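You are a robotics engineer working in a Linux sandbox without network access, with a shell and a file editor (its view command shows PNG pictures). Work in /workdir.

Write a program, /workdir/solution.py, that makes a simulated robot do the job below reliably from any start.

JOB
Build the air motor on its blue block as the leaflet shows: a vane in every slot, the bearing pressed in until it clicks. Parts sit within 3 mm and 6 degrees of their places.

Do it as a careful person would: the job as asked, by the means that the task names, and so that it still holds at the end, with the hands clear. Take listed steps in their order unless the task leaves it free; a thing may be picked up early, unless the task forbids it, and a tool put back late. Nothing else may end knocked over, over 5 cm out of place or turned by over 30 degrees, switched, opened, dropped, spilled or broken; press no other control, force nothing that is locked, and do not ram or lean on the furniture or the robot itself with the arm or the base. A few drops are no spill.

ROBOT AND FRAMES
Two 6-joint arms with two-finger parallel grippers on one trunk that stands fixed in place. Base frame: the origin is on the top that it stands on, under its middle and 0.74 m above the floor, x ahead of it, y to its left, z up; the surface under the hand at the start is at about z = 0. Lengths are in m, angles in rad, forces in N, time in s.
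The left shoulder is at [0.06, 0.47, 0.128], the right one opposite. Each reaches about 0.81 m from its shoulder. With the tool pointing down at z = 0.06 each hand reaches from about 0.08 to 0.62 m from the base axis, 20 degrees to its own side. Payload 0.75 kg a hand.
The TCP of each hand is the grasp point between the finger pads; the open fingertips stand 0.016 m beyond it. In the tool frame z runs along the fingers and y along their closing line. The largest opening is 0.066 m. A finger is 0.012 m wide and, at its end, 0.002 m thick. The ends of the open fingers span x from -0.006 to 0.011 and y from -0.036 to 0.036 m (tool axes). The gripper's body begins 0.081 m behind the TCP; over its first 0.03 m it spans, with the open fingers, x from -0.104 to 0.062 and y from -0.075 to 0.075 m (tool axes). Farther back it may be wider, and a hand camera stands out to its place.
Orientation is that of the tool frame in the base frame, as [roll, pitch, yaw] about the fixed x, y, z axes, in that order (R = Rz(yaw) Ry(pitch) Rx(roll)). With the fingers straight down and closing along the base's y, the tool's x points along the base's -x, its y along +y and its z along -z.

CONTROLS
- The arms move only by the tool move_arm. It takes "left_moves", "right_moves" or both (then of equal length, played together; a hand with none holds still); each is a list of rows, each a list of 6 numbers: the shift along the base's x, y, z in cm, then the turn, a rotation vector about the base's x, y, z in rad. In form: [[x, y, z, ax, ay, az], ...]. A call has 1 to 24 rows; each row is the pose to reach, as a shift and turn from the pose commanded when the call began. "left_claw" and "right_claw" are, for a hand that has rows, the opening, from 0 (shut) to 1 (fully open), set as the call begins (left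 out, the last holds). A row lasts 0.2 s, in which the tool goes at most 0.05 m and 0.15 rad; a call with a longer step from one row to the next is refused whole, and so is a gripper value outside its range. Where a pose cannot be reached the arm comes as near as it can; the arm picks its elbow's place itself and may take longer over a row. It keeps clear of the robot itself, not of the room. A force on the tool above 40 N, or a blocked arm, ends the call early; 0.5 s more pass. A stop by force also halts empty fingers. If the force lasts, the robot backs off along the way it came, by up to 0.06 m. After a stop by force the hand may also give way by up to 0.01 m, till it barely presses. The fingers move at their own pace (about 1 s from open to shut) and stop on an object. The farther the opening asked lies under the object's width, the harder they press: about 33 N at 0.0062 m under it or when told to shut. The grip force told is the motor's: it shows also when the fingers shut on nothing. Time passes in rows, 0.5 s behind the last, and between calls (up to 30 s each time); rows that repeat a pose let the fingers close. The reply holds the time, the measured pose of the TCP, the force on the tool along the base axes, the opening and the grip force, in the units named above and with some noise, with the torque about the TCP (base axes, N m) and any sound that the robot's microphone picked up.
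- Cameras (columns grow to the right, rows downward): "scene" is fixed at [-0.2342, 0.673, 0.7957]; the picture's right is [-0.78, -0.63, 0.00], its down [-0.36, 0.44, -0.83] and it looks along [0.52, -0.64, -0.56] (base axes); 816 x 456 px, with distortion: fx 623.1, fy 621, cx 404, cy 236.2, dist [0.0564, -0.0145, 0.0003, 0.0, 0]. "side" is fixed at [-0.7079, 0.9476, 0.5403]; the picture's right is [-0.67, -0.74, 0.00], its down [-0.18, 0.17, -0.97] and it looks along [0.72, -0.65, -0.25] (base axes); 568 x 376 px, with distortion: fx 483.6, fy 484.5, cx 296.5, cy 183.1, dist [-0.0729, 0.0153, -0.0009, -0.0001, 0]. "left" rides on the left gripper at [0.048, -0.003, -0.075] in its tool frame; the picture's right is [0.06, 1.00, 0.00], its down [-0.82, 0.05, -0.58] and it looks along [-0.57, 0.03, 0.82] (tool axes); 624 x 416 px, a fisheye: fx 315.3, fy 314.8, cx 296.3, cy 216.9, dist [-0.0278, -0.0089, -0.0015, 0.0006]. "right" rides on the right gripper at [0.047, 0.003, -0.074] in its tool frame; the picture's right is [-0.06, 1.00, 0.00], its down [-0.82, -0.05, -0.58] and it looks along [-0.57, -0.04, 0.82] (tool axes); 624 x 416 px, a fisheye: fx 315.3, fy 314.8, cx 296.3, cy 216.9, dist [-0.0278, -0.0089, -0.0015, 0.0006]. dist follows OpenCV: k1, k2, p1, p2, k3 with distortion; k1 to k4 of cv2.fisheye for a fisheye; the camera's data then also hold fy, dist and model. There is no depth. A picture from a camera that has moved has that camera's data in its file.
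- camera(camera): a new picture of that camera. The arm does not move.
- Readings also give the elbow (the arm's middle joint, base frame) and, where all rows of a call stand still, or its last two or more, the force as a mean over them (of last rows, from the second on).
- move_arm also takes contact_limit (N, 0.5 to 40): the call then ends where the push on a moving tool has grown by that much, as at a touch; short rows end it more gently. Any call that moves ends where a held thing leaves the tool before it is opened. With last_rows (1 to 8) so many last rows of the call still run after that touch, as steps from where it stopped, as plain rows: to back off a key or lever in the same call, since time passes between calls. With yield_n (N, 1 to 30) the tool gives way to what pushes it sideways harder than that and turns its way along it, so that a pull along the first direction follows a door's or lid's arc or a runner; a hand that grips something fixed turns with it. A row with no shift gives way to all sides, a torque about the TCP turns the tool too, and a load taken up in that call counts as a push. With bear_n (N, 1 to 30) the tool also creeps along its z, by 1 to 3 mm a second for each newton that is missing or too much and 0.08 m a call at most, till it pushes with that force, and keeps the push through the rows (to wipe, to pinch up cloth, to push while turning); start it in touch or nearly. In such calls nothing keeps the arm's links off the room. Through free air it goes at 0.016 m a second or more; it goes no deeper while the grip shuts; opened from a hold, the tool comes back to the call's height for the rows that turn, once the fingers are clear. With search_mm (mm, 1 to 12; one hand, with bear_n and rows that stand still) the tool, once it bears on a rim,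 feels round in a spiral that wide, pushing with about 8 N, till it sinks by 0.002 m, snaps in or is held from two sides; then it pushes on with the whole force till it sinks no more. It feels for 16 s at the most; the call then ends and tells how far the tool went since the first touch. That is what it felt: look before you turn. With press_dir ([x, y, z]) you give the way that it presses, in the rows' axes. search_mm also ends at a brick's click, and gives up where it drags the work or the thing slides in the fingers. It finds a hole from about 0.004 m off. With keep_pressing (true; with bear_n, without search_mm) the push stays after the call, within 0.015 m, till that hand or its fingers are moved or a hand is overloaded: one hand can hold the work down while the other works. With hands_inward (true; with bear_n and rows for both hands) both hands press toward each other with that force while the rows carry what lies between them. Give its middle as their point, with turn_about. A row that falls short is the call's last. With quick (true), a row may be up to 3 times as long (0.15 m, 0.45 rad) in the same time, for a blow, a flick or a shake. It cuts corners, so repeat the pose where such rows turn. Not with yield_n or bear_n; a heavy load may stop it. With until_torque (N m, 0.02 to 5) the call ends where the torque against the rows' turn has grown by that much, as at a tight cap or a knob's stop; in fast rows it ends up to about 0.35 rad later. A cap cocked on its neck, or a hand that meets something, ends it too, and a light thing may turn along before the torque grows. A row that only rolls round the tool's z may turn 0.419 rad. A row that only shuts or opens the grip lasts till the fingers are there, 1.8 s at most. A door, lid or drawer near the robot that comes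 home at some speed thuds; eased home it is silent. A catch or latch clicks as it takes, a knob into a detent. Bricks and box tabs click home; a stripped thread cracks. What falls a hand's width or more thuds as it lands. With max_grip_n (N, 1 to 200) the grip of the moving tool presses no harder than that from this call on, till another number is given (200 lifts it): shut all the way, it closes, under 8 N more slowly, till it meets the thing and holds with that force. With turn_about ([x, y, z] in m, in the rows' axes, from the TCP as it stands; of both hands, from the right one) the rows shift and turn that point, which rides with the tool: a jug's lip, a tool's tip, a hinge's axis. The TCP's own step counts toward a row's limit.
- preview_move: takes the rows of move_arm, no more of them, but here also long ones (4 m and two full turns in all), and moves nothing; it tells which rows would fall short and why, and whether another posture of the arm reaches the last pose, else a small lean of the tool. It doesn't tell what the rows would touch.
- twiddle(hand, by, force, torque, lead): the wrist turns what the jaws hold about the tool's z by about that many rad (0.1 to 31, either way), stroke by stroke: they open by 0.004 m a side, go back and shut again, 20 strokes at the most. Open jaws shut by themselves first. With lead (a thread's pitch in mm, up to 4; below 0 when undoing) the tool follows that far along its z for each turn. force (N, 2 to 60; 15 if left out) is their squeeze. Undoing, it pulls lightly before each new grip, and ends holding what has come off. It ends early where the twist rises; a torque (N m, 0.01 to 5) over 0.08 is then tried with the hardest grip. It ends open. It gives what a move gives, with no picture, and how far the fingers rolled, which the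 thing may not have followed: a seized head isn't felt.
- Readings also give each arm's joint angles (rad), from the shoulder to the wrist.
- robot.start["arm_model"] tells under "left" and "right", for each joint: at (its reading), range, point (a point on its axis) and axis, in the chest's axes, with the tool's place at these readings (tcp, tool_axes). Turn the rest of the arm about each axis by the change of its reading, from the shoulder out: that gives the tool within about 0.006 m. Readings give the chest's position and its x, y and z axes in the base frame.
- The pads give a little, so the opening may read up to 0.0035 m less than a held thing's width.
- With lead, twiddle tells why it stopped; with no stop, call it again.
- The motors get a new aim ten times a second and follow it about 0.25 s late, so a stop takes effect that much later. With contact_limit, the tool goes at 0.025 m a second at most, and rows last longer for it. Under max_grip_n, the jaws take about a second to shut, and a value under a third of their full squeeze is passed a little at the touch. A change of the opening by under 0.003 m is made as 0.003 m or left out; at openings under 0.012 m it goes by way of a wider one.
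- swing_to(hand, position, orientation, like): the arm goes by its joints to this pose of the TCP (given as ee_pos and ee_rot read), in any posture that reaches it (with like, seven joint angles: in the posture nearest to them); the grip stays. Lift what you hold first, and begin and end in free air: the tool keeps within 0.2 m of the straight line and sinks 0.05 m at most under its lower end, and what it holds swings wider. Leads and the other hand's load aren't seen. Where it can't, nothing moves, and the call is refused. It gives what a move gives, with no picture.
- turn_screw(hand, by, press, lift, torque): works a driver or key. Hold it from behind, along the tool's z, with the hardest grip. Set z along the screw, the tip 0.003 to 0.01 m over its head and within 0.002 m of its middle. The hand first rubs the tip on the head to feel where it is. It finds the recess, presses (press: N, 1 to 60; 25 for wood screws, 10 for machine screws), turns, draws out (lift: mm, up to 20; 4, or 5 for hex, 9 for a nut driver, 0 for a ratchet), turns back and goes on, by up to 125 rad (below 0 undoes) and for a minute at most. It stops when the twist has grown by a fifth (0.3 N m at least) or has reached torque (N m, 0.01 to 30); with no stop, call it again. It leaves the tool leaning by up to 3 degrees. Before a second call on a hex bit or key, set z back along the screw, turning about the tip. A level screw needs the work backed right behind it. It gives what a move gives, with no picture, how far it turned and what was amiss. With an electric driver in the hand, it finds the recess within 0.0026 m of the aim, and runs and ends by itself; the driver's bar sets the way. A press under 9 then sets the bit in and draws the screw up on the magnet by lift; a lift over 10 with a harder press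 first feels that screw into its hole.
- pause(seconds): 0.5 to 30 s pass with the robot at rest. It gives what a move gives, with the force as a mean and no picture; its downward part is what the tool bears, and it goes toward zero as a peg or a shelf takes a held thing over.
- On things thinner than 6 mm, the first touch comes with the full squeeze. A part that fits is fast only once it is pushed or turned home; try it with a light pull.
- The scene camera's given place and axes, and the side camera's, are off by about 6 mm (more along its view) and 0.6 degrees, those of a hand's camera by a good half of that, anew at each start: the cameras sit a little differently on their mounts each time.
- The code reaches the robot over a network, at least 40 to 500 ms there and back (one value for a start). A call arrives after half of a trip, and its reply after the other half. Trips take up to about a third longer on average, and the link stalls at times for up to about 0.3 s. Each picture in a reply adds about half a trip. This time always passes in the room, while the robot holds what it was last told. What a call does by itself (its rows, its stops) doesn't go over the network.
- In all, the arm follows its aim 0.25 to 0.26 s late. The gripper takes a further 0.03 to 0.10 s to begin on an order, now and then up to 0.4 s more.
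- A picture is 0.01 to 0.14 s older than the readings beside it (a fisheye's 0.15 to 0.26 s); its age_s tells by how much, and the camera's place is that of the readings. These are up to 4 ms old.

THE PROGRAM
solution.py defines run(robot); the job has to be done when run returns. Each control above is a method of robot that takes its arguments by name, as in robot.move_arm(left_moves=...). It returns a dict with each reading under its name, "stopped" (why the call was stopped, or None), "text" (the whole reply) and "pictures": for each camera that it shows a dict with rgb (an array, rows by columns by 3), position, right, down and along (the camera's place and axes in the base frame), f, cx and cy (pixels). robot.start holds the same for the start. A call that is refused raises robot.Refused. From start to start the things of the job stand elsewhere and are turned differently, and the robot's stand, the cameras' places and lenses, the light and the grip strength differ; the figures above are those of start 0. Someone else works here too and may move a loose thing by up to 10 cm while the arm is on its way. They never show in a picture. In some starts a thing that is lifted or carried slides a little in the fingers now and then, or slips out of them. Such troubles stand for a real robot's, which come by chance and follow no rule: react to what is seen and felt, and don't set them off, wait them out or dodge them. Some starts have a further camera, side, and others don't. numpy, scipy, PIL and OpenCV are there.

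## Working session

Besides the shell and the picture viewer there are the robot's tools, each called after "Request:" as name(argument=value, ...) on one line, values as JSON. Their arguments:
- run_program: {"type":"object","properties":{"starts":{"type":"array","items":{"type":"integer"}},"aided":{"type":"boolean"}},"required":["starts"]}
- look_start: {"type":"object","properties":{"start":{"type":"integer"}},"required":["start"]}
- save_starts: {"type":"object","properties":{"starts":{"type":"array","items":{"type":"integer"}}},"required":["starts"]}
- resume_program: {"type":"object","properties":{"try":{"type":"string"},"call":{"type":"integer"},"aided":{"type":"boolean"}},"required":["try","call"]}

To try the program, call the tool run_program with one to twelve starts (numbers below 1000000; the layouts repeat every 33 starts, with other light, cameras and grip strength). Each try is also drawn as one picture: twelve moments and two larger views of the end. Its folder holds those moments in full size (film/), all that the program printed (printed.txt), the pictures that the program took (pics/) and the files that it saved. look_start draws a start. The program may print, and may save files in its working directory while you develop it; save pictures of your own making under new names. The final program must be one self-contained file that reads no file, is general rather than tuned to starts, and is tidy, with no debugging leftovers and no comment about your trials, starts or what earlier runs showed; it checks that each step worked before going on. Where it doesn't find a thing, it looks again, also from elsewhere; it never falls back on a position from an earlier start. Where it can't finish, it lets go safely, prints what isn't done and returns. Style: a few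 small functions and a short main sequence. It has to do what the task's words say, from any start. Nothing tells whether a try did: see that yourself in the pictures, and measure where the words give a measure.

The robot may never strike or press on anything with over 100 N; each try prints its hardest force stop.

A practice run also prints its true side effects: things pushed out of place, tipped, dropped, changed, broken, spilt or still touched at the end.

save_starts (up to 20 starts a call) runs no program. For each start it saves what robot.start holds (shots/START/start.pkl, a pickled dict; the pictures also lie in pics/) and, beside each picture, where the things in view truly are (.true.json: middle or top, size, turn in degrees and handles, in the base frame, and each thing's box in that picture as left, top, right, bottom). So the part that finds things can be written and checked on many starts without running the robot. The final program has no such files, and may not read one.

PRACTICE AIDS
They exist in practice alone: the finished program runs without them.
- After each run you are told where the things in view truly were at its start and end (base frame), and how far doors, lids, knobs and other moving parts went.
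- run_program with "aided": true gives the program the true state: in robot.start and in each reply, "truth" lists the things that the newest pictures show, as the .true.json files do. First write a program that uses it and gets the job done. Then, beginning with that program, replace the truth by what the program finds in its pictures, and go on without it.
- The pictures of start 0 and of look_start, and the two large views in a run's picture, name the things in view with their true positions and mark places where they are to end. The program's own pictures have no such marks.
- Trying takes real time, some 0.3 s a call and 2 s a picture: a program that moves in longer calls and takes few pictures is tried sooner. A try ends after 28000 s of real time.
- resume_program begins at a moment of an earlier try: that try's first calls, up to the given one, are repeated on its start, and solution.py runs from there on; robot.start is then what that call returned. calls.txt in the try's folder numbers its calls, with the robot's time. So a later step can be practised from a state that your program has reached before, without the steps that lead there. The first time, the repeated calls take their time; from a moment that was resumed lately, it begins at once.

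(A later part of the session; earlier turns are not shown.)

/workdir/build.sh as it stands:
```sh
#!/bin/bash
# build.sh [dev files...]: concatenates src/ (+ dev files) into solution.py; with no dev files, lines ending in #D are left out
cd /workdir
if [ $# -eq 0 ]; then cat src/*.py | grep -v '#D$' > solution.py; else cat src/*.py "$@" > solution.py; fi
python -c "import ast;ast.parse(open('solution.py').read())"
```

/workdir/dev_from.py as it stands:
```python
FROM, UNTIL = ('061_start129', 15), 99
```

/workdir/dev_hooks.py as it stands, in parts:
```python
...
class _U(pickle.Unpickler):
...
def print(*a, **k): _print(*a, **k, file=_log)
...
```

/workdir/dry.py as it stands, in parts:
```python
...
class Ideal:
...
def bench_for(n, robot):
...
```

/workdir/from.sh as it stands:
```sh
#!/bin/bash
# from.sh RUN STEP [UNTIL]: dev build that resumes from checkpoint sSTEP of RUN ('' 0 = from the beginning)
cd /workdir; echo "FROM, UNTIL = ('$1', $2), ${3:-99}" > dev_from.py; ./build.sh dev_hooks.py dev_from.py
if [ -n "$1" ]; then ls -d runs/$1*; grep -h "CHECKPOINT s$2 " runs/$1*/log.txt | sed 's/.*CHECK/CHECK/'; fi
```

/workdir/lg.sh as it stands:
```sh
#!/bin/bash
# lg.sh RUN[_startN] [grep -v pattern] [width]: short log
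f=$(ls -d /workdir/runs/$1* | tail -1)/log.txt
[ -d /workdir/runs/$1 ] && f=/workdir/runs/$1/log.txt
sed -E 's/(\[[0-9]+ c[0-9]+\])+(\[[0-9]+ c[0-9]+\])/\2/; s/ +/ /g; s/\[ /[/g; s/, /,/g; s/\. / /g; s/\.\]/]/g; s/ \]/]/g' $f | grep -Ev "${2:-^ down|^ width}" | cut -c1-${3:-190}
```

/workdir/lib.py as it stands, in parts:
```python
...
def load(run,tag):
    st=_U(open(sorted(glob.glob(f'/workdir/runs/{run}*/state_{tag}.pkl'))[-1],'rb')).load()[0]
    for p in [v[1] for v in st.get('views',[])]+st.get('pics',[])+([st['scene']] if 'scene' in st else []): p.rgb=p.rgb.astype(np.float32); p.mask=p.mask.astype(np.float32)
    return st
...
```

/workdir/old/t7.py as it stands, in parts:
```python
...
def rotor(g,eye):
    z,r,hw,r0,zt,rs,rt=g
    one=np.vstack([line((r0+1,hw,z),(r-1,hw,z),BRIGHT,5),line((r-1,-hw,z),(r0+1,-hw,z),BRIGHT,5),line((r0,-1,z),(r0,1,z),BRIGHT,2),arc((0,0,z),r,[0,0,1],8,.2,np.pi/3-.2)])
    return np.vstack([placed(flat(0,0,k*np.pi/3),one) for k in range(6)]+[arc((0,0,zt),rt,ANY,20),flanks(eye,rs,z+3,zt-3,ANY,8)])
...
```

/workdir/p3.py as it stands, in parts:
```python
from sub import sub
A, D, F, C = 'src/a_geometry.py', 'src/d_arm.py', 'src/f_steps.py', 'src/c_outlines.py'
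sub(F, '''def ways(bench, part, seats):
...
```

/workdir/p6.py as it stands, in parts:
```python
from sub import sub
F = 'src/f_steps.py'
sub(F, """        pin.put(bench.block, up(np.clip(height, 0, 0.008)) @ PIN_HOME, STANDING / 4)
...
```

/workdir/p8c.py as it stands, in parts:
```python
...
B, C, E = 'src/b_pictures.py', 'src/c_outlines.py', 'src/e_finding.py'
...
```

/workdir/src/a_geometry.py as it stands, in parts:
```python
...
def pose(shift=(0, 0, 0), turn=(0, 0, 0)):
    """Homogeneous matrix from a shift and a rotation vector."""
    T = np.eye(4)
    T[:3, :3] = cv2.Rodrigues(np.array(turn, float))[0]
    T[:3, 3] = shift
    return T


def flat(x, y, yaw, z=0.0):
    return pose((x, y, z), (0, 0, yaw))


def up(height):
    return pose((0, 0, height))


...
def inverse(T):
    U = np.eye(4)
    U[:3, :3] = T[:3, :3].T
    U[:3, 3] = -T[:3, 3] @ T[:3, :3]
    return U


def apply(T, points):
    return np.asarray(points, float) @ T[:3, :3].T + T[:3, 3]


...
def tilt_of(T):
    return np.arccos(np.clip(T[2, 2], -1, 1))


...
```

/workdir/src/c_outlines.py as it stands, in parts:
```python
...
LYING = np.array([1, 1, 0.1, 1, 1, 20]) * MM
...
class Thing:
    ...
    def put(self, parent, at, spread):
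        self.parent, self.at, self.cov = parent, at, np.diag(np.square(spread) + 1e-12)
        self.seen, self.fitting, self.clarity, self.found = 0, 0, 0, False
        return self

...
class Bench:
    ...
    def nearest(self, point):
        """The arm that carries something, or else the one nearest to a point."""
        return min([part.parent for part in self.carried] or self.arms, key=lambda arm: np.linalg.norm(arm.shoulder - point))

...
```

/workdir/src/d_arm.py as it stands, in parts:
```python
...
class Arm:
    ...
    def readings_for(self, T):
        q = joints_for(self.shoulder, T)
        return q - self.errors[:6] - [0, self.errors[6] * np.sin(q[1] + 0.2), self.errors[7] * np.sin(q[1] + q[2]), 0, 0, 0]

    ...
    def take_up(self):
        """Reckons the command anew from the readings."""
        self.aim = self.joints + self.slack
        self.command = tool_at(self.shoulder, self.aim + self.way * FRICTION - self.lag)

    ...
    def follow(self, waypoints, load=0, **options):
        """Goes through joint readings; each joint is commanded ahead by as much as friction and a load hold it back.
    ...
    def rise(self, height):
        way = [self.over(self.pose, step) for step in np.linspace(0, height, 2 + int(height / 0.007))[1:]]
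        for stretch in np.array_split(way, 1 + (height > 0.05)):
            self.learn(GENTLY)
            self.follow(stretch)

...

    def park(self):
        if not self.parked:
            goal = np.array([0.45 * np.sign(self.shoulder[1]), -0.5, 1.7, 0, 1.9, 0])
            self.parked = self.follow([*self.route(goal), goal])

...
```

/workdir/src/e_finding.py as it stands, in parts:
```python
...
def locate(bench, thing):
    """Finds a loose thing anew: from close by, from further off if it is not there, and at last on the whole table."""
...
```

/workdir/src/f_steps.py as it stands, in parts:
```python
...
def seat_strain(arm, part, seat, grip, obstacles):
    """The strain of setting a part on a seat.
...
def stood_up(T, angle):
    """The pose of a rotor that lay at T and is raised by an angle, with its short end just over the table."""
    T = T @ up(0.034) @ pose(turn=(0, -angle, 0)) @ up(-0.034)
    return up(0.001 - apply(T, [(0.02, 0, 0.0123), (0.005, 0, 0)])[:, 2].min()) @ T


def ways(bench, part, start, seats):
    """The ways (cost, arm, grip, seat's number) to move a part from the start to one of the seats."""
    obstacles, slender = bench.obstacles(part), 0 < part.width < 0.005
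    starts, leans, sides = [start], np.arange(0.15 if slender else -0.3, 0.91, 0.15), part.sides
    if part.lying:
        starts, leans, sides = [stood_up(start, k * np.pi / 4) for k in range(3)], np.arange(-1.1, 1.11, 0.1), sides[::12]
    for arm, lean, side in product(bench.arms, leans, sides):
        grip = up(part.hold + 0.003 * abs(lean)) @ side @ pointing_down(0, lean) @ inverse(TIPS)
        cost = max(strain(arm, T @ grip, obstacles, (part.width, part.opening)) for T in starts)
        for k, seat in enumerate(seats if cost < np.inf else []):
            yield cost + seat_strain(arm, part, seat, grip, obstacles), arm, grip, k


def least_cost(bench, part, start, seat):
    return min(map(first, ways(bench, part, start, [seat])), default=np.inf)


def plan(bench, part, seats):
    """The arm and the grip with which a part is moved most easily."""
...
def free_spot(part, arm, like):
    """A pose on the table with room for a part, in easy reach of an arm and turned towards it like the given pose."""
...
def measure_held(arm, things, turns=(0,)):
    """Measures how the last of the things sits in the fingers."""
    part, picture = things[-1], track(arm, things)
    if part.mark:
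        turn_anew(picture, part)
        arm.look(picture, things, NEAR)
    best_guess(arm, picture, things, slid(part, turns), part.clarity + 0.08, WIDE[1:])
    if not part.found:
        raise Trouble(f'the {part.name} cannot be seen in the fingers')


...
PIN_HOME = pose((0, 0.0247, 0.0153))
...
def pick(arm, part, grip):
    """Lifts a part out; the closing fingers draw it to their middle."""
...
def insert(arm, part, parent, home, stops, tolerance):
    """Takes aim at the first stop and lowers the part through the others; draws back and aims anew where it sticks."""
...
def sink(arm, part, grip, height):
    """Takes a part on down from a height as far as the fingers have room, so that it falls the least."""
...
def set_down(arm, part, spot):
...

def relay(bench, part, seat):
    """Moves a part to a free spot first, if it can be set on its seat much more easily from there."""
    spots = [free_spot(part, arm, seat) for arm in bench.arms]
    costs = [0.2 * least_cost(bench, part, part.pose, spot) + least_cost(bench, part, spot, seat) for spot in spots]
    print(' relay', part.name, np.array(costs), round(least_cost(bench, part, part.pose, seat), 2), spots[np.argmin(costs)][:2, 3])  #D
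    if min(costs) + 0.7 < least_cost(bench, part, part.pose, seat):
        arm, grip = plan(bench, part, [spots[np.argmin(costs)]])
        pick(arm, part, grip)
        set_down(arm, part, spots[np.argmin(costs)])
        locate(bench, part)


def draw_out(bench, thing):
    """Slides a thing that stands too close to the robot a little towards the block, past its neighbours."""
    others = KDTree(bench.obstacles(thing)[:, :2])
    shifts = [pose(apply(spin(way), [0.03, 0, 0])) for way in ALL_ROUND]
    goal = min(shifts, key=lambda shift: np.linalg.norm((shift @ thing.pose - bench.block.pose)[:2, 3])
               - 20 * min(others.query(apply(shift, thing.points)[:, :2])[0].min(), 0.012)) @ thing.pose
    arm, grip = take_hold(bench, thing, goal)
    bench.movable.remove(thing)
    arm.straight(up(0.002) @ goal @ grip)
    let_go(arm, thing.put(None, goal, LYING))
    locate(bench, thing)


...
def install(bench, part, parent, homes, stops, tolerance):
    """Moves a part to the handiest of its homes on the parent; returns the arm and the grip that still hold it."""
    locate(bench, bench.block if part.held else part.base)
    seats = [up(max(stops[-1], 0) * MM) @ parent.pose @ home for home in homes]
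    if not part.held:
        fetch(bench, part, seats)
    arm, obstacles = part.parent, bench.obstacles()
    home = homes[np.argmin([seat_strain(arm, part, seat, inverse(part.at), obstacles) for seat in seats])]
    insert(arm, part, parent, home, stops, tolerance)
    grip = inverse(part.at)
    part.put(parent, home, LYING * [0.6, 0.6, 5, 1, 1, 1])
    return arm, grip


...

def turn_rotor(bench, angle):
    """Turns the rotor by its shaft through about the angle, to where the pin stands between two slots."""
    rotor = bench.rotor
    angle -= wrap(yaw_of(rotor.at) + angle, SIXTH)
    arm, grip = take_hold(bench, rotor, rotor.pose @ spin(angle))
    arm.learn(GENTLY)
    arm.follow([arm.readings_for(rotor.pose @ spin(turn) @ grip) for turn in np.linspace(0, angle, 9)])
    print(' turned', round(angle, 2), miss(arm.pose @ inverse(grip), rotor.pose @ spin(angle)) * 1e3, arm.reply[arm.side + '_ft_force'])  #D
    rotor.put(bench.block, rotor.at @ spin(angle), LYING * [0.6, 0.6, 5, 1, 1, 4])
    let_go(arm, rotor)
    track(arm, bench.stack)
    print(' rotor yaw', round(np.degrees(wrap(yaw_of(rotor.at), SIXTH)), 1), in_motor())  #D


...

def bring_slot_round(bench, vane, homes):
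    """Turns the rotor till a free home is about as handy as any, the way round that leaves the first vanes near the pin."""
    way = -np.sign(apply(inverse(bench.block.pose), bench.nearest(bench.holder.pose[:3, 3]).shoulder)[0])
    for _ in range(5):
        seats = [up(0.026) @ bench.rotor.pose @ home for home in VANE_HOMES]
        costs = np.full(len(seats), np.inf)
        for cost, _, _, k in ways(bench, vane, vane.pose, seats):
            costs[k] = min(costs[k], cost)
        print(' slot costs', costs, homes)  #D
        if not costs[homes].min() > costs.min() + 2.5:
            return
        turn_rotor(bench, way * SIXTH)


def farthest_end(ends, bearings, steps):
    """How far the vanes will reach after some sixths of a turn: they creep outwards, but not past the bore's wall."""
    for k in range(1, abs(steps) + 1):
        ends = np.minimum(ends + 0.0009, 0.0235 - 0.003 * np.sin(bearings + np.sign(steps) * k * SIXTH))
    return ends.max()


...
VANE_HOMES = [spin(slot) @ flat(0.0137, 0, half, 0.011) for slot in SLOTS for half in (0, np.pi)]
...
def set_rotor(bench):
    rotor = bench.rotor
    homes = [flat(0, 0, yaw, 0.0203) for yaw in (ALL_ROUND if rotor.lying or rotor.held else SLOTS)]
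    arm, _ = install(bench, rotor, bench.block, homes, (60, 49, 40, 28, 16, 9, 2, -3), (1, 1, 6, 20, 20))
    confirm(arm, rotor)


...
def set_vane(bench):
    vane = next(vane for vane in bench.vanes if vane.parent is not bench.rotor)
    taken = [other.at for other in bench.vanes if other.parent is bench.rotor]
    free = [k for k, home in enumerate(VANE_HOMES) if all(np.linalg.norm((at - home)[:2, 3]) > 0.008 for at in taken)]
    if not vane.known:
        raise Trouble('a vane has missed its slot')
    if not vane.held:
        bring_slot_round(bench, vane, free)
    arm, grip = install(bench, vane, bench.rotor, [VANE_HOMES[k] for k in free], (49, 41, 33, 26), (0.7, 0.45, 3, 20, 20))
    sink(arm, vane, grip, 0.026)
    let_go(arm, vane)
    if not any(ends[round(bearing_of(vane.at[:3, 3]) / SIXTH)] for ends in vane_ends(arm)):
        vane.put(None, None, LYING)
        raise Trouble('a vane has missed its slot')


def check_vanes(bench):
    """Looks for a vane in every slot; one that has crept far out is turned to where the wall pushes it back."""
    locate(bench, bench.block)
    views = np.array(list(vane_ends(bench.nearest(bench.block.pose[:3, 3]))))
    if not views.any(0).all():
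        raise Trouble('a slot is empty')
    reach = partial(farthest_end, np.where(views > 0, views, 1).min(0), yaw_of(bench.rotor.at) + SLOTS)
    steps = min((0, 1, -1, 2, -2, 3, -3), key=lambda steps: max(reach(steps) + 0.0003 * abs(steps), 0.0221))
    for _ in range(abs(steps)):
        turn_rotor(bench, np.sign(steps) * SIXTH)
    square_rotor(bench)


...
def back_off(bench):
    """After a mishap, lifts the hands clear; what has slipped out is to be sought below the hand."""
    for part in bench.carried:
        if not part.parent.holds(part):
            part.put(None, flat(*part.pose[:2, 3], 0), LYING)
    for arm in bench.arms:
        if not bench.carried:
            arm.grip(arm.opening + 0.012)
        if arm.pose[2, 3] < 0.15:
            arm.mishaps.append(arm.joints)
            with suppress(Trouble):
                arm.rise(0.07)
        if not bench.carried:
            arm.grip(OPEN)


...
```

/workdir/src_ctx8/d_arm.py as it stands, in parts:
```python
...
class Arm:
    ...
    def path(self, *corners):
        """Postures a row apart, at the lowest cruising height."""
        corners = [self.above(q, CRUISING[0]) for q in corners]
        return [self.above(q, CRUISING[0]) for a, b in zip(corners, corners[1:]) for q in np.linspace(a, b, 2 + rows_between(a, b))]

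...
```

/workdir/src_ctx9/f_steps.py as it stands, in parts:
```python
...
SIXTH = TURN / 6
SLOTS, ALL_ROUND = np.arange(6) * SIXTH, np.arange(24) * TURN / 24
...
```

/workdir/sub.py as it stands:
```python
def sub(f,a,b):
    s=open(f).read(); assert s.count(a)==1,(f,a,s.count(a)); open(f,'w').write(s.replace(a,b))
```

```bash
cd /workdir && cp -r src src_ctx12 && cat > p13a.py <<'EOF'
import sys; sys.path.insert(0,'.')
from sub import sub
F='src/f_steps.py'; D='src/d_arm.py'
sub(F,"""    if part.lying:
        starts, leans, sides =""","""    if tilt_of(start) > 1:
        starts, leans, sides =""")
sub(F,"""def least_cost(bench, part, start, seat):
    return min(map(first, ways(bench, part, start, [seat])), default=np.inf)
""","""def least_cost(bench, part, start, seats):
    return min(map(first, ways(bench, part, start, seats)), default=np.inf)


def handiest(part, seats):
    \"\"\"The number of the seat on which a held part is set most easily.\"\"\"
    arm, obstacles = part.parent, part.parent.bench.obstacles()
    return np.argmin([seat_strain(arm, part, seat, inverse(part.at), obstacles) for seat in seats])
""")
a=open(F).read(); i=a.index('def relay('); j=a.index('def draw_out(')
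a=a[:i]+'''def relay(bench, part, seats):
    """Moves a part to a free spot first, if it can be set on a seat much more easily from there."""
    worth = least_cost(bench, part, part.pose, seats) - (0.7 if part.mark else 1.7)
    options = [[free_spot(part, arm, seat) for seat in seats] for arm in bench.arms if worth > 1]
    costs = [0.2 * least_cost(bench, part, part.pose, spots) + least_cost(bench, part, spots[0], seats) for spots in options]
    print(' relay', part.name, np.array(costs), round(worth, 2), [spots[0][:2, 3] for spots in options])  #D
    if min(costs, default=np.inf) < worth:
        spots = options[np.argmin(costs)]
        arm, grip = plan(bench, part, spots)
        pick(arm, part, grip)
        set_down(arm, part, spots[handiest(part, spots)])
        locate(bench, part)


'''+a[j:]; open(F,'w').write(a)
sub(F,"""    if part.mark:
        relay(bench, part, seats[0])""","""    if part in bench.loose:
        relay(bench, part, seats)""")
sub(F,"""    arm, obstacles = part.parent, bench.obstacles()
    home = homes[np.argmin([seat_strain(arm, part, seat, inverse(part.at), obstacles) for seat in seats])]
""","""    arm, home = part.parent, homes[handiest(part, seats)]
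""")
sub(F,"costs.min() + 2.5:","costs.min() + 4.7:")
sub(F,"""(49, 41, 33, 26), (0.7, 0.45, 3, 20, 20))
    sink(arm, vane, grip, 0.026)""","""(49, 41, 34, 29), (0.7, 0.45, 3, 20, 20))
    vane.at = pose(-0.045 * vane.at[:3, 3] * [1, 1, 0]) @ vane.at
    sink(arm, vane, grip, 0.029)""")
sub(F,"seats = [up(0.026) @ bench.rotor.pose @ home for home in VANE_HOMES]","seats = [up(0.029) @ bench.rotor.pose @ home for home in VANE_HOMES]")
sub(F,"""                arm.rise(0.07)
""","""                arm.rise(0.07)
        if arm.aim[2] < 1.3:
            arm.unstretch()
""")
sub(D,"""    def park(self):""","""    def unstretch(self):
        \"\"\"Bends a stretched arm in two swings, up and down again, in which its friction reads as the least force.\"\"\"
        self.follow(self.aim + np.array([(0, -0.02, -0.04, 0, 0.06, 0), (0, -0.55, -0.1, 0, 0.65, 0), (0, -0.5, 0.5, 0, 0, 0)]))

    def park(self):""")
EOF
python p13a.py && cat dry.py | head -80; sed -n '/^LOWEST/,+3p' src/a_geometry.py
```

```text
"""dry.py N..: the whole job with an ideal robot and ideal sight; reports the least room to leaflet / pole / parts."""
import sys, time, traceback
from multiprocessing import Pool
import lib
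from lib import *
class Ideal:
    Refused = ValueError
    def __init__(s, n):
        s.start = start(n); s.state = dict(s.start); s.rows = 0; s.calls = 0; s.worst = {}; s.step = ''
    def preview_move(s, **k):
        side = 'left' if 'left_moves' in k else 'right'; arm = [a for a in s.bench.arms if a.side == side][0]
        row = k[side + '_moves'][-1]; p = arm.command[:3, 3] + np.array(row[:3]) / 100
        return dict(text='fall short' if np.hypot(*(p - arm.shoulder)[:2]) < (0.15 if p[2] > 0.04 else 0.13) else '')
    def move_arm(s, **k):
        side = 'left' if 'left_moves' in k else 'right'; arm = [a for a in s.bench.arms if a.side == side][0]
        T0 = arm.command; s.state = dict(s.state); s.calls += 1; last = T0
        b = s.bench; groups = dict(leaflet=b.leaflet.points, pole=TRUNK)
        if s.travelling: groups['parts'] = np.vstack([t.points for t in b.things if t.known and not t.held and t is not b.leaflet])
        load = [apply(inverse(arm.pose), p.points) for p in b.carried if p.parent is arm]; load = [(p.min(0), p.max(0)) for p in load]
        for row in k[side + '_moves']:
            T = pose(T0[:3, 3] + np.array(row[:3]) / 100); T[:3, :3] = pose(turn=row[3:])[:3, :3] @ T0[:3, :3]; s.rows += 1
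            if np.linalg.norm((T - last)[:3, 3]) > 0.05 or np.linalg.norm(turn_of(T @ inverse(last))) > 0.15: s.worst['long'] = (0, s.step)
            last = T; q = joints_for(arm.shoulder, T)
            for name, pts in groups.items():
                if name == 'parts' and T[2, 3] < s.floor: continue
                hand = arm.hand_at(q, arm.errors); P = apply(inverse(hand), pts)
                elbow = apply(pose(arm.shoulder, (0, 0, q[0])) @ pose(turn=(0, q[1], 0)), UPPER_ARM); fore = apply(hand, [0, 0, -HAND]) - elbow
                along = np.clip((pts - elbow) @ fore / FOREARM ** 2, 0, 1)
                r = min(gap_to_hand(P, arm.opening, arm.opening, load), np.linalg.norm(elbow + along[:, None] * fore - pts, axis=1).min() - 0.04)
                if r < s.worst.get(name, (1,))[0]: s.worst[name] = (r, s.step + '/' + side[0] + '/z%d' % (T[2, 3] * 100))
        s.state[side + '_ee_pos'], s.state[side + '_ee_rot'] = T[:3, 3], Rotation.from_matrix(T[:3, :3]).as_euler('xyz')
        if side + '_claw' in k: s.state[side + '_gripper_width'] = k[side + '_claw'] * OPEN
        s.state.update(stopped=None, heard='snap'); return s.state
def bench_for(n, robot):
    L = layout(n); b = Bench(robot); robot.bench = b
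    for t, l in zip(b.things[:8], L.things): t.put(None, l.at, LYING)
    if n % 33 == 4: b.holder.put(None, flat(0.042, -0.184, np.radians(-91)), LYING)
    if not b.leaflet.known:
        scene = Picture(robot.start['pictures']['scene'])
        off = b.block.at[:3, 3] - search(scene, b.block, TABLE)[0][1][:3, 3]
        b.leaflet.put(None, pose(np.clip(off, -0.03, 0.03)) @ search(scene, b.leaflet, TABLE)[0][1], LYING)
    if L.rotor.truth['tilt'] > 45:
        b.rotor.fallen.put(None, L.rotor.at @ spin(-np.pi / 2), LYING); b.rotor.put(b.rotor.fallen, LAID, np.zeros(6))
    return b
def track(arm, things):
    for t in things: t.found = True
def calibrate(arm, block):
    n = sum(look_at(arm, apply(block.pose, [0, 0, 0.034]), *v) for v in lib.VIEWS)
    if n < 5: NOTES.append('cal%d' % n)
    return block.at
def survey(bench, things):
    views = [outlook(bench, np.array([x, y, 0]), 0) for x, y in OUTLOOKS]
    if not all(views): NOTES.append('views%d' % sum(map(len, views)))
    if things: raise Trouble('lost ' + things[0].name)
def push_home(arm, things, goal, most):
    arm.straight(goal()); return 0.0
def vane_ends(arm):
    for yaw in (None, 0.9, -0.9):
        if yaw is None or look_at(arm, apply(arm.bench.rotor.pose, [0, 0, 0.056]), 0.09, yaw): yield np.full(6, 0.02)
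_travel, _plan, _turn = Arm.travel, lib.plan, lib.turn_rotor
def travel(self, T):
    self.robot.travelling, self.robot.floor = True, T[2, 3] + 0.02
    try: _travel(self, T)
    finally: self.robot.travelling = False
def plan(bench, part, *a):
    arm, grip = _plan(bench, part, *a); NOTES.append('%s:%s%d' % (part.name[0], arm.side[0], round((np.pi - tilt_of(grip)) * 10))); return arm, grip
Arm.travel = travel; Arm.holds = lambda s, p: True
NOTES = []
vars(lib).update(track=track, calibrate=calibrate, survey=survey, push_home=push_home, vane_ends=vane_ends, plan=plan, spot=lambda *a: True, clear_view=lambda a: None,
                 check_held=lambda *a: None, measure_held=lambda arm, things, *a: track(arm, things), FRICTION=np.zeros(6), LAG=np.zeros(6))
def one(n):
    NOTES.clear(); t0 = time.time(); robot = Ideal(n); robot.travelling = False; b = bench_for(n, robot)
    try:
        for arm in b.arms: arm.park()
        for step in STEPS[1:]:
            robot.step = step.__name__; step(b)
        for arm in b.arms: arm.park()
    except Trouble as e: NOTES.append('TROUBLE %s %s' % (robot.step, e))
    except Exception: NOTES.append(traceback.format_exc())
    return '%d rows %d cpu %d ' % (n, robot.rows, time.time() - t0) + ' '.join('%s %d %s' % (k[:4], v[0] * 1e3, v[1]) for k, v in robot.worst.items() if v[0] < 0.02) + ' | ' + ' '.join(NOTES)
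LOWEST = np.array([-3.0, -1.25, 0.25, -2.9, 0.2, -2.95])
HIGHEST = np.array([3.0, 1.19, 3.0, 2.9, 2.14, 2.95])
```

```bash
cd /workdir && head -20 lib.py | cut -c1-200; ./from.sh '' 0; OMP_NUM_THREADS=1 python dry.py 12 6 1 9 30 19; cat > dev_uns.py <<'EOF'


def uns_test(bench):
    st = _U(open('/workdir/runs/061_start111/tr_267.pkl', 'rb')); st.robot = bench.robot
    arm = st.load()[0]['arm']; b = arm.bench
    arm.reply = bench.robot.start; arm.command = arm.reading; arm.take_up()
    back_off(b)
    print('after', arm.joints, arm.opening)
    set_rotor(b)
    bench.arms = b.arms
STEPS = (*STEPS[:6], uns_test)
EOF
echo "FROM, UNTIL = ('061_start111', 6), 99" > dev_from.py; ./build.sh dev_hooks.py dev_from.py dev_uns.py
```

```text
import glob,pickle,json
LASTSCORE=[]; exec(''.join(l for f in sorted(glob.glob('/workdir/src/*.py')) for l in open(f) if not l.rstrip().endswith('#D') or 'LASTSCORE' in l))
from mont import mont
from lay import things as true_things
np.set_printoptions(precision=2,suppress=True,linewidth=180)
def start(s): return pickle.load(open(f'/workdir/shots/{s}/start.pkl','rb'))
def draw(pic,uvs,scale=2,crop=None):
    im=cv2.resize(pic.rgb[...,::-1].astype(np.uint8),None,fx=scale,fy=scale,interpolation=cv2.INTER_CUBIC)
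    for k,uv in enumerate(uvs):
        for u in uv:
            if np.all(np.abs(u)<5000): cv2.circle(im,tuple(int(x) for x in np.round((u+.5)*scale-.5)),1,[(0,255,0),(0,0,255),(0,255,255),(255,0,255)][k%4],-1)
    if crop is not None: im=im[int(crop[1]*scale):int(crop[3]*scale),int(crop[0]*scale):int(crop[2]*scale)]
    return im
def tflat(t,z=0): return flat(t['centre'][0],t['centre'][1],np.radians(t['yaw']),z)
class _U(pickle.Unpickler):
    def persistent_load(s,k): return None if k=='robot' else globals()[k[2:]]
def load(run,tag):
    st=_U(open(sorted(glob.glob(f'/workdir/runs/{run}*/state_{tag}.pkl'))[-1],'rb')).load()[0]
    for p in [v[1] for v in st.get('views',[])]+st.get('pics',[])+([st['scene']] if 'scene' in st else []): p.rgb=p.rgb.astype(np.float32); p.mask=p.mask.astype(np.float32)
    return st
12 rows 2804 cpu 88 part 8 set_vane/r/z16 | p:r2 c:r1 p:r0 r:l2 r:r0 v:r2 v:r2 v:r2 v:r2 v:r2 v:r2 f:r0 b:r0 r:r0
6 rows 3037 cpu 106 pole 8 set_cylinder/r/z15 part 8 set_vane/r/z16 | p:r6 c:r3 p:r0 r:l9 r:r2 r:r0 v:r2 v:r2 v:r2 v:r2 v:r2 v:r2 f:r2 b:r0 r:r0
1 rows 3008 cpu 101 pole 13 set_cylinder/r/z11 part 7 set_vane/r/z16 | p:l2 c:r0 p:l0 r:l8 r:l2 v:r2 v:r2 v:r2 v:r2 v:r2 v:r2 f:r1 b:r2 r:l0
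9 rows 2869 cpu 89 pole 14 set_plate/r/z1 part 8 set_vane/r/z16 | p:l6 c:r3 p:r0 r:l0 r:r2 v:r2 v:r2 v:r2 v:r2 v:r2 v:r2 f:r0 b:r0 r:r0
30 rows 3181 cpu 82 part 6 set_vane/r/z16 | p:l2 c:l2 p:l0 r:l2 v:r3 v:r5 v:r5 v:r3 v:r3 r:l0 r:l0 r:l0 v:r8 f:r3 b:l3 r:l0
19 rows 3761 cpu 108 pole 19 set_bearing/r/z1 part 8 set_vane/r/z16 | p:l2 c:r0 c:l2 p:l3 r:l2 v:l3 v:l3 v:r8 r:l2 v:r8 r:l2 v:r8 r:l2 v:r8 f:l1 b:r2 b:l2 r:l2
```

Request:
resume_program(try="061_start111", call=268, aided=true)

```text
start 111: the program ran to its end; ended at 797 s after 59 calls; force stops 3, the hardest at 40 N; side effects: none; picture: runs/063_start111/film.png
truly, at the start (base frame, m): motor bench block middle [0.198, -0.223, 0.017], turned 94.0 degrees; motor cylinder middle [0.223, -0.102, 0.023], turned 129.0 degrees; dowel pin middle [0.366, -0.014, 0.039], turned -69.0 degrees; motor rotor middle [0.365, 0.16, 0.042], turned -170.0 degrees; rotor vane middle [0.272, -0.355, 0.028], turned -15.0 degrees; rotor vane middle [0.263, -0.39, 0.028], turned -15.0 degrees; rotor vane middle [0.253, -0.424, 0.028], turned -15.0 degrees; rotor vane middle [0.244, -0.459, 0.028], turned -15.0 degrees; rotor vane middle [0.235, -0.494, 0.028], turned -15.0 degrees; rotor vane middle [0.226, -0.529, 0.028], turned -15.0 degrees; front end plate middle [0.402, -0.209, 0.006], turned 63.0 degrees; ball bearing middle [0.375, -0.406, 0.004], turned -71.0 degrees; vane holder middle [0.249, -0.442, 0.009], turned -105.0 degrees; air motor leaflet middle [0.606, -0.308, 0.133], turned -93.0 degrees; fuse stand middle [0.275, 0.69, 0.007], turned 0.0 degrees
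truly, at the end (base frame, m): motor bench block middle [0.198, -0.223, 0.017], turned 94.0 degrees; motor cylinder middle [0.198, -0.224, 0.053], turned 94.0 degrees; dowel pin middle [0.173, -0.225, 0.048], turned -118.0 degrees; motor rotor middle [0.403, 0.224, 0.02], turned 152.0 degrees; rotor vane middle [0.272, -0.355, 0.028], turned -15.0 degrees; rotor vane middle [0.263, -0.39, 0.028], turned -15.0 degrees; rotor vane middle [0.253, -0.424, 0.028], turned -15.0 degrees; rotor vane middle [0.244, -0.459, 0.028], turned -15.0 degrees; rotor vane middle [0.235, -0.494, 0.028], turned -15.0 degrees; rotor vane middle [0.226, -0.529, 0.028], turned -15.0 degrees; front end plate middle [0.402, -0.209, 0.006], turned 63.0 degrees; ball bearing middle [0.375, -0.406, 0.004], turned -71.0 degrees; vane holder middle [0.249, -0.442, 0.009], turned -105.0 degrees; fuse stand middle [0.275, 0.69, 0.007], turned 0.0 degrees
```

```bash
cd /workdir && ./lg.sh 063 'spot|guesses|calibrate|seek|push|settle|truth' 200 | head -30; head -14 runs/063_start111/moves.txt | cut -c1-150
```

```text
CHECKPOINT s6 call 245
STEP uns_test
STOPPED stopped in row 5 (right hand): the force on the tool passed its limit at 40 N (the readings are from after the stop); the commanded pose is now the measured one
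after [1.16 0.75 0.88 -0.22 0.78 0.32] 0.0114
STOPPED stopped in row 6 (right hand): the force on the tool passed its limit at 40 N (the readings are from after the stop); the commanded pose is now the measured one
TROUBLE uns_test the arm met something on its way
STOPPED short [1.12 -0.26 2.1 0.05 1.26 0.77] [1.16 0.75 0.91 -0.22 0.76 0.32]
STOPPED short [1.16 0.72 0.96 -0.26 0.61 0.36] [1.16 0.26 1.09 -0.16 1.06 0.22]
after [1.16 0.24 1.42 -0.24 0.68 0.34] 0.0659
TROUBLE uns_test the rotor has slipped from the fingers
STOPPED short [1.16 0.24 1.23 -0.18 0.91 0.25] [2.05 0.11 1.86 -0.75 1.65 2.08]
STOPPED short [1.16 0.72 0.96 -0.26 0.61 0.36] [2.05 0.1 1.79 -0.75 1.72 2.01]
after [1.13 0.22 1.41 -0.17 0.68 0.28] 0.0659
TROUBLE uns_test the rotor has slipped from the fingers
STOPPED short [1.16 0.72 0.96 -0.26 0.61 0.36] [2.06 0.09 1.8 -0.75 1.72 2.01]
after [1.13 0.22 1.41 -0.17 0.67 0.28] 0.0659
TROUBLE uns_test the rotor has slipped from the fingers
Stopped,as the rotor has slipped from the fingers Not done: uns test
END 304 125 cam 15 move 108 cpu 3 ['cyl [-1 0 53] 0/0','pin [0 25 48] 148/1',[]]
(246, 'right', 6, 634.2, [1.157, 0.757, 0.0, 1.012, -0.265, 0.585, 0.372], [-3.1, -6.9, -10.7], [0.32, -0.14, 0.05], False)
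(247, 'right', 6, 636.5, [1.159, 0.756, 0.0, 0.927, -0.234, 0.682, 0.323], [5.1, 11.9, -15.4], [0.34, -0.15, 0.09], False)
(248, 'right', 24, 638.5, [1.157, 0.756, 0.0, 0.878, -0.218, 0.787, 0.314], [-3.7, -7.3, -2.5], [-0.42, 0.11, -0.12], True)
(249, 'right', 24, 640.6, [1.155, 0.756, 0.0, 0.913, -0.218, 0.778, 0.316], [-8.0, -18.8, -5.8], [-0.38, 0.11, -0.07], True)
(251, 'right', 2, 643.5, [1.157, 0.756, 0.0, 0.901, -0.22, 0.764, 0.316], [3.5, 8.1, 3.0], [-0.36, 0.2, -0.11], False)
(252, 'right', 6, 645.8, [1.159, 0.752, 0.0, 0.784, -0.195, 0.885, 0.274], [-7.0, -18.1, -6.6], [0.29, -0.18, 0.05], False)
(253, 'right', 8, 648.3, [1.159, 0.756, 0.0, 0.747, -0.176, 0.92, 0.251], [13.1, 29.3, 5.0], [-0.3, 0.2, -0.06], False)
(254, 'right', 24, 654.1, [1.155, 0.44, 0.0, 0.653, -0.175, 1.3, 0.246], [10.2, 22.8, 12.4], [0.3, -0.13, 0.11], False)
(255, 'right', 24, 659.8, [1.154, 0.199, 0.0, 0.782, -0.175, 1.41, 0.25], [4.8, 11.1, 14.9], [-0.35, 0.2, -0.08], False)
(256, 'right', 19, 664.6, [1.159, 0.239, 0.0, 1.236, -0.182, 0.93, 0.257], [-0.1, -0.5, 3.3], [-0.1, 0.02, -0.06], False)
(257, 'right', 2, 666.0, [1.159, 0.241, 0.0, 1.236, -0.18, 0.93, 0.257], [-0.9, -2.6, 2.0], [-0.04, 0.01, -0.03], False)
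(258, 'left', 2, 667.4, [-0.463, -0.499, 0.0, 1.665, -0.003, 1.92, 0.0], [-0.5, -0.5, -0.3], [-0.01, 0.01, 0.01], False)
(259, 'left', 2, 668.7, [-0.463, -0.499, 0.0, 1.665, -0.003, 1.92, 0.0], [-1.0, 0.3, 0.7], [0.0, 0.01, -0.05], False)
(260, 'right', 6, 670.9, [1.159, 0.26, 0.0, 1.089, -0.159, 1.059, 0.22], [-8.5, -16.9, -11.4], [0.32, -0.15, 0.01], False)
```

```bash
cd /workdir && cat > p13b.py <<'EOF'
import sys; sys.path.insert(0,'.')
from sub import sub
F='src/f_steps.py'; D='src/d_arm.py'
sub(F,"""        if arm.aim[2] < 1.3:
            arm.unstretch()
""","")
a=open(D).read(); i=a.index('    def unstretch('); j=a.index('    def park(')
open(D,'w').write(a[:i]+a[j:])
EOF
python p13b.py
cat > t53.py <<'EOF'
from dry import *
for n in (6,1):
    robot = Ideal(n); robot.travelling = False; b = bench_for(n, robot); B = b.block.pose; part=b.rotor
    b.cylinder.put(b.block, up(.031), LYING); b.pin.put(b.block, PIN_HOME, LYING)
    seats=[B@flat(0,0,y,0.0203) for y in ALL_ROUND]
    print(n, part.pose[:3,3], part.pose[:3,2], B[:3,3])
    for name,S in [('direct',seats)]+[(a.side,[free_spot(part,a,s) for s in seats]) for a in b.arms]:
        W=sorted(ways(b,part,part.pose,S),key=first)
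        for arm in b.arms:
            for c,a,g,k in [w for w in W if w[1] is arm][:1]:
                print(name,S[0][:2,3],a.side,round(c,2),round(np.pi-tilt_of(g),2),[a.readings_for(stood_up(part.pose,x)@g)[1:5] for x in (0,np.pi/2)],a.readings_for(S[k]@g)[1:5])
EOF
OMP_NUM_THREADS=1 python t53.py
```

```text
6 [0.27 0.19 0.02] [ 0.85 -0.53  0.  ] [ 0.14 -0.11  0.  ]
direct [ 0.14 -0.11] left 4.64 0.9 [array([ 0.85,  1.04, -0.15,  1.9 ]), array([-0.08,  2.49,  1.76,  0.44])] [ 0.5   1.53 -1.07  0.77]
right [0.13 0.03] left 4.58 0.9 [array([ 0.85,  1.04, -0.15,  1.9 ]), array([-0.08,  2.49,  1.76,  0.44])] [ 0.38  1.83 -1.02  1.17]
left [0.36 0.27] left 4.62 0.9 [array([ 0.85,  1.04, -0.15,  1.9 ]), array([-0.08,  2.49,  1.76,  0.44])] [ 0.19  2.12 -0.99  1.19]
1 [0.24 0.16 0.02] [-0.99  0.14  0.  ] [0.15 0.01 0.  ]
direct [0.15 0.01] left 3.36 0.8 [array([0.15, 2.35, 1.04, 0.94]), array([ 0.46,  1.64, -0.47,  1.7 ])] [ 0.36  1.74 -0.91  1.13]
right [ 0.24 -0.09] left 3.46 0.8 [array([0.15, 2.35, 1.04, 0.94]), array([ 0.46,  1.64, -0.47,  1.7 ])] [ 0.56  1.47 -0.92  0.77]
left [0.4  0.35] left 3.2 0.8 [array([0.15, 2.35, 1.04, 0.94]), array([ 0.46,  1.64, -0.47,  1.7 ])] [ 0.24  2.01 -0.82  1.26]
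```

```bash
cd /workdir && cat > p13c.py <<'EOF'
import sys; sys.path.insert(0,'.')
from sub import sub
F='src/f_steps.py'
sub(F,"    if tilt_of(start) > 1:\n","    if part.lying:\n")
sub(F,"    if part in bench.loose:\n        relay","    if part.parent is None:\n        relay")
a=open(F).read(); i=a.index('def bring_slot_round('); j=a.index('def farthest_end(')
a=a[:i]+'''def bring_slot_round(bench, vane, homes):
    """Turns the rotor till a free home is in reach, best the way round that leaves the first vanes near the pin."""
    seats = [up(0.029) @ bench.rotor.pose @ home for home in VANE_HOMES]
    costs = np.full(len(seats), np.inf)
    for cost, _, _, k in ways(bench, vane, vane.pose, seats):
        costs[k] = min(costs[k], cost)
    print(' slot costs', costs, homes)  #D
    way = 1 if apply(inverse(bench.block.pose), bench.nearest(bench.holder.pose[:3, 3]).shoulder)[0] < 0 else -1
    turn_by_slots(bench, min(way * STEPS_ROUND, key=lambda steps: np.roll(costs, -2 * steps)[homes].min() > costs.min() + 5))


'''+a[j:]; open(F,'w').write(a)
sub(F,'''def turn_rotor(bench, angle):''','''STEPS_ROUND = np.array([0, 1, -1, 2, -2, 3, -3])


def turn_rotor(bench, angle):''')
sub(F,'''def vane_ends(arm):''','''def turn_by_slots(bench, steps):
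    for _ in range(abs(steps)):
        turn_rotor(bench, np.sign(steps) * SIXTH)


def vane_ends(arm):''')
sub(F,'''    steps = min((0, 1, -1, 2, -2, 3, -3), key=lambda steps: max(reach(steps) + 0.0003 * abs(steps), 0.0221))
    for _ in range(abs(steps)):
        turn_rotor(bench, np.sign(steps) * SIXTH)
''','''    turn_by_slots(bench, min(STEPS_ROUND, key=lambda steps: max(reach(steps) + 0.0003 * abs(steps), 0.0221)))
''')
EOF
python p13c.py; ./from.sh '' 0; OMP_NUM_THREADS=1 python dry.py 30 27 17 4
```

```text
30 rows 3052 cpu 78 pole 6 set_vane/r/z10 part 6 set_vane/r/z16 | p:l2 c:l2 p:l0 r:l2 v:r3 v:r5 v:r5 v:r3 v:r3 r:l0 v:r8 f:r3 b:l3 r:l0
27 rows 3568 cpu 81 pole 18 set_bearing/l/z4 part 8 set_vane/r/z16 | p:l2 c:l1 p:l3 r:l2 v:r5 v:r6 v:r6 r:l2 v:r5 r:l2 v:r5 r:l2 v:r5 f:r2 f:l0 b:l2 r:l2
17 rows 3042 cpu 62 pole 11 set_plate/l/z2 part 6 set_vane/r/z16 | p:l2 c:r3 p:r3 r:l2 v:r3 v:r3 v:r3 v:r3 v:r3 v:r2 f:l1 b:r3 r:l2
4 rows 3208 cpu 75 pole 14 set_plate/r/z13 part 8 set_vane/r/z16 | p:l6 c:l0 c:r0 p:r0 r:r3 v:r2 v:r2 v:r2 v:r2 v:r2 v:r5 f:r3 f:r1 b:r0 r:r0
```

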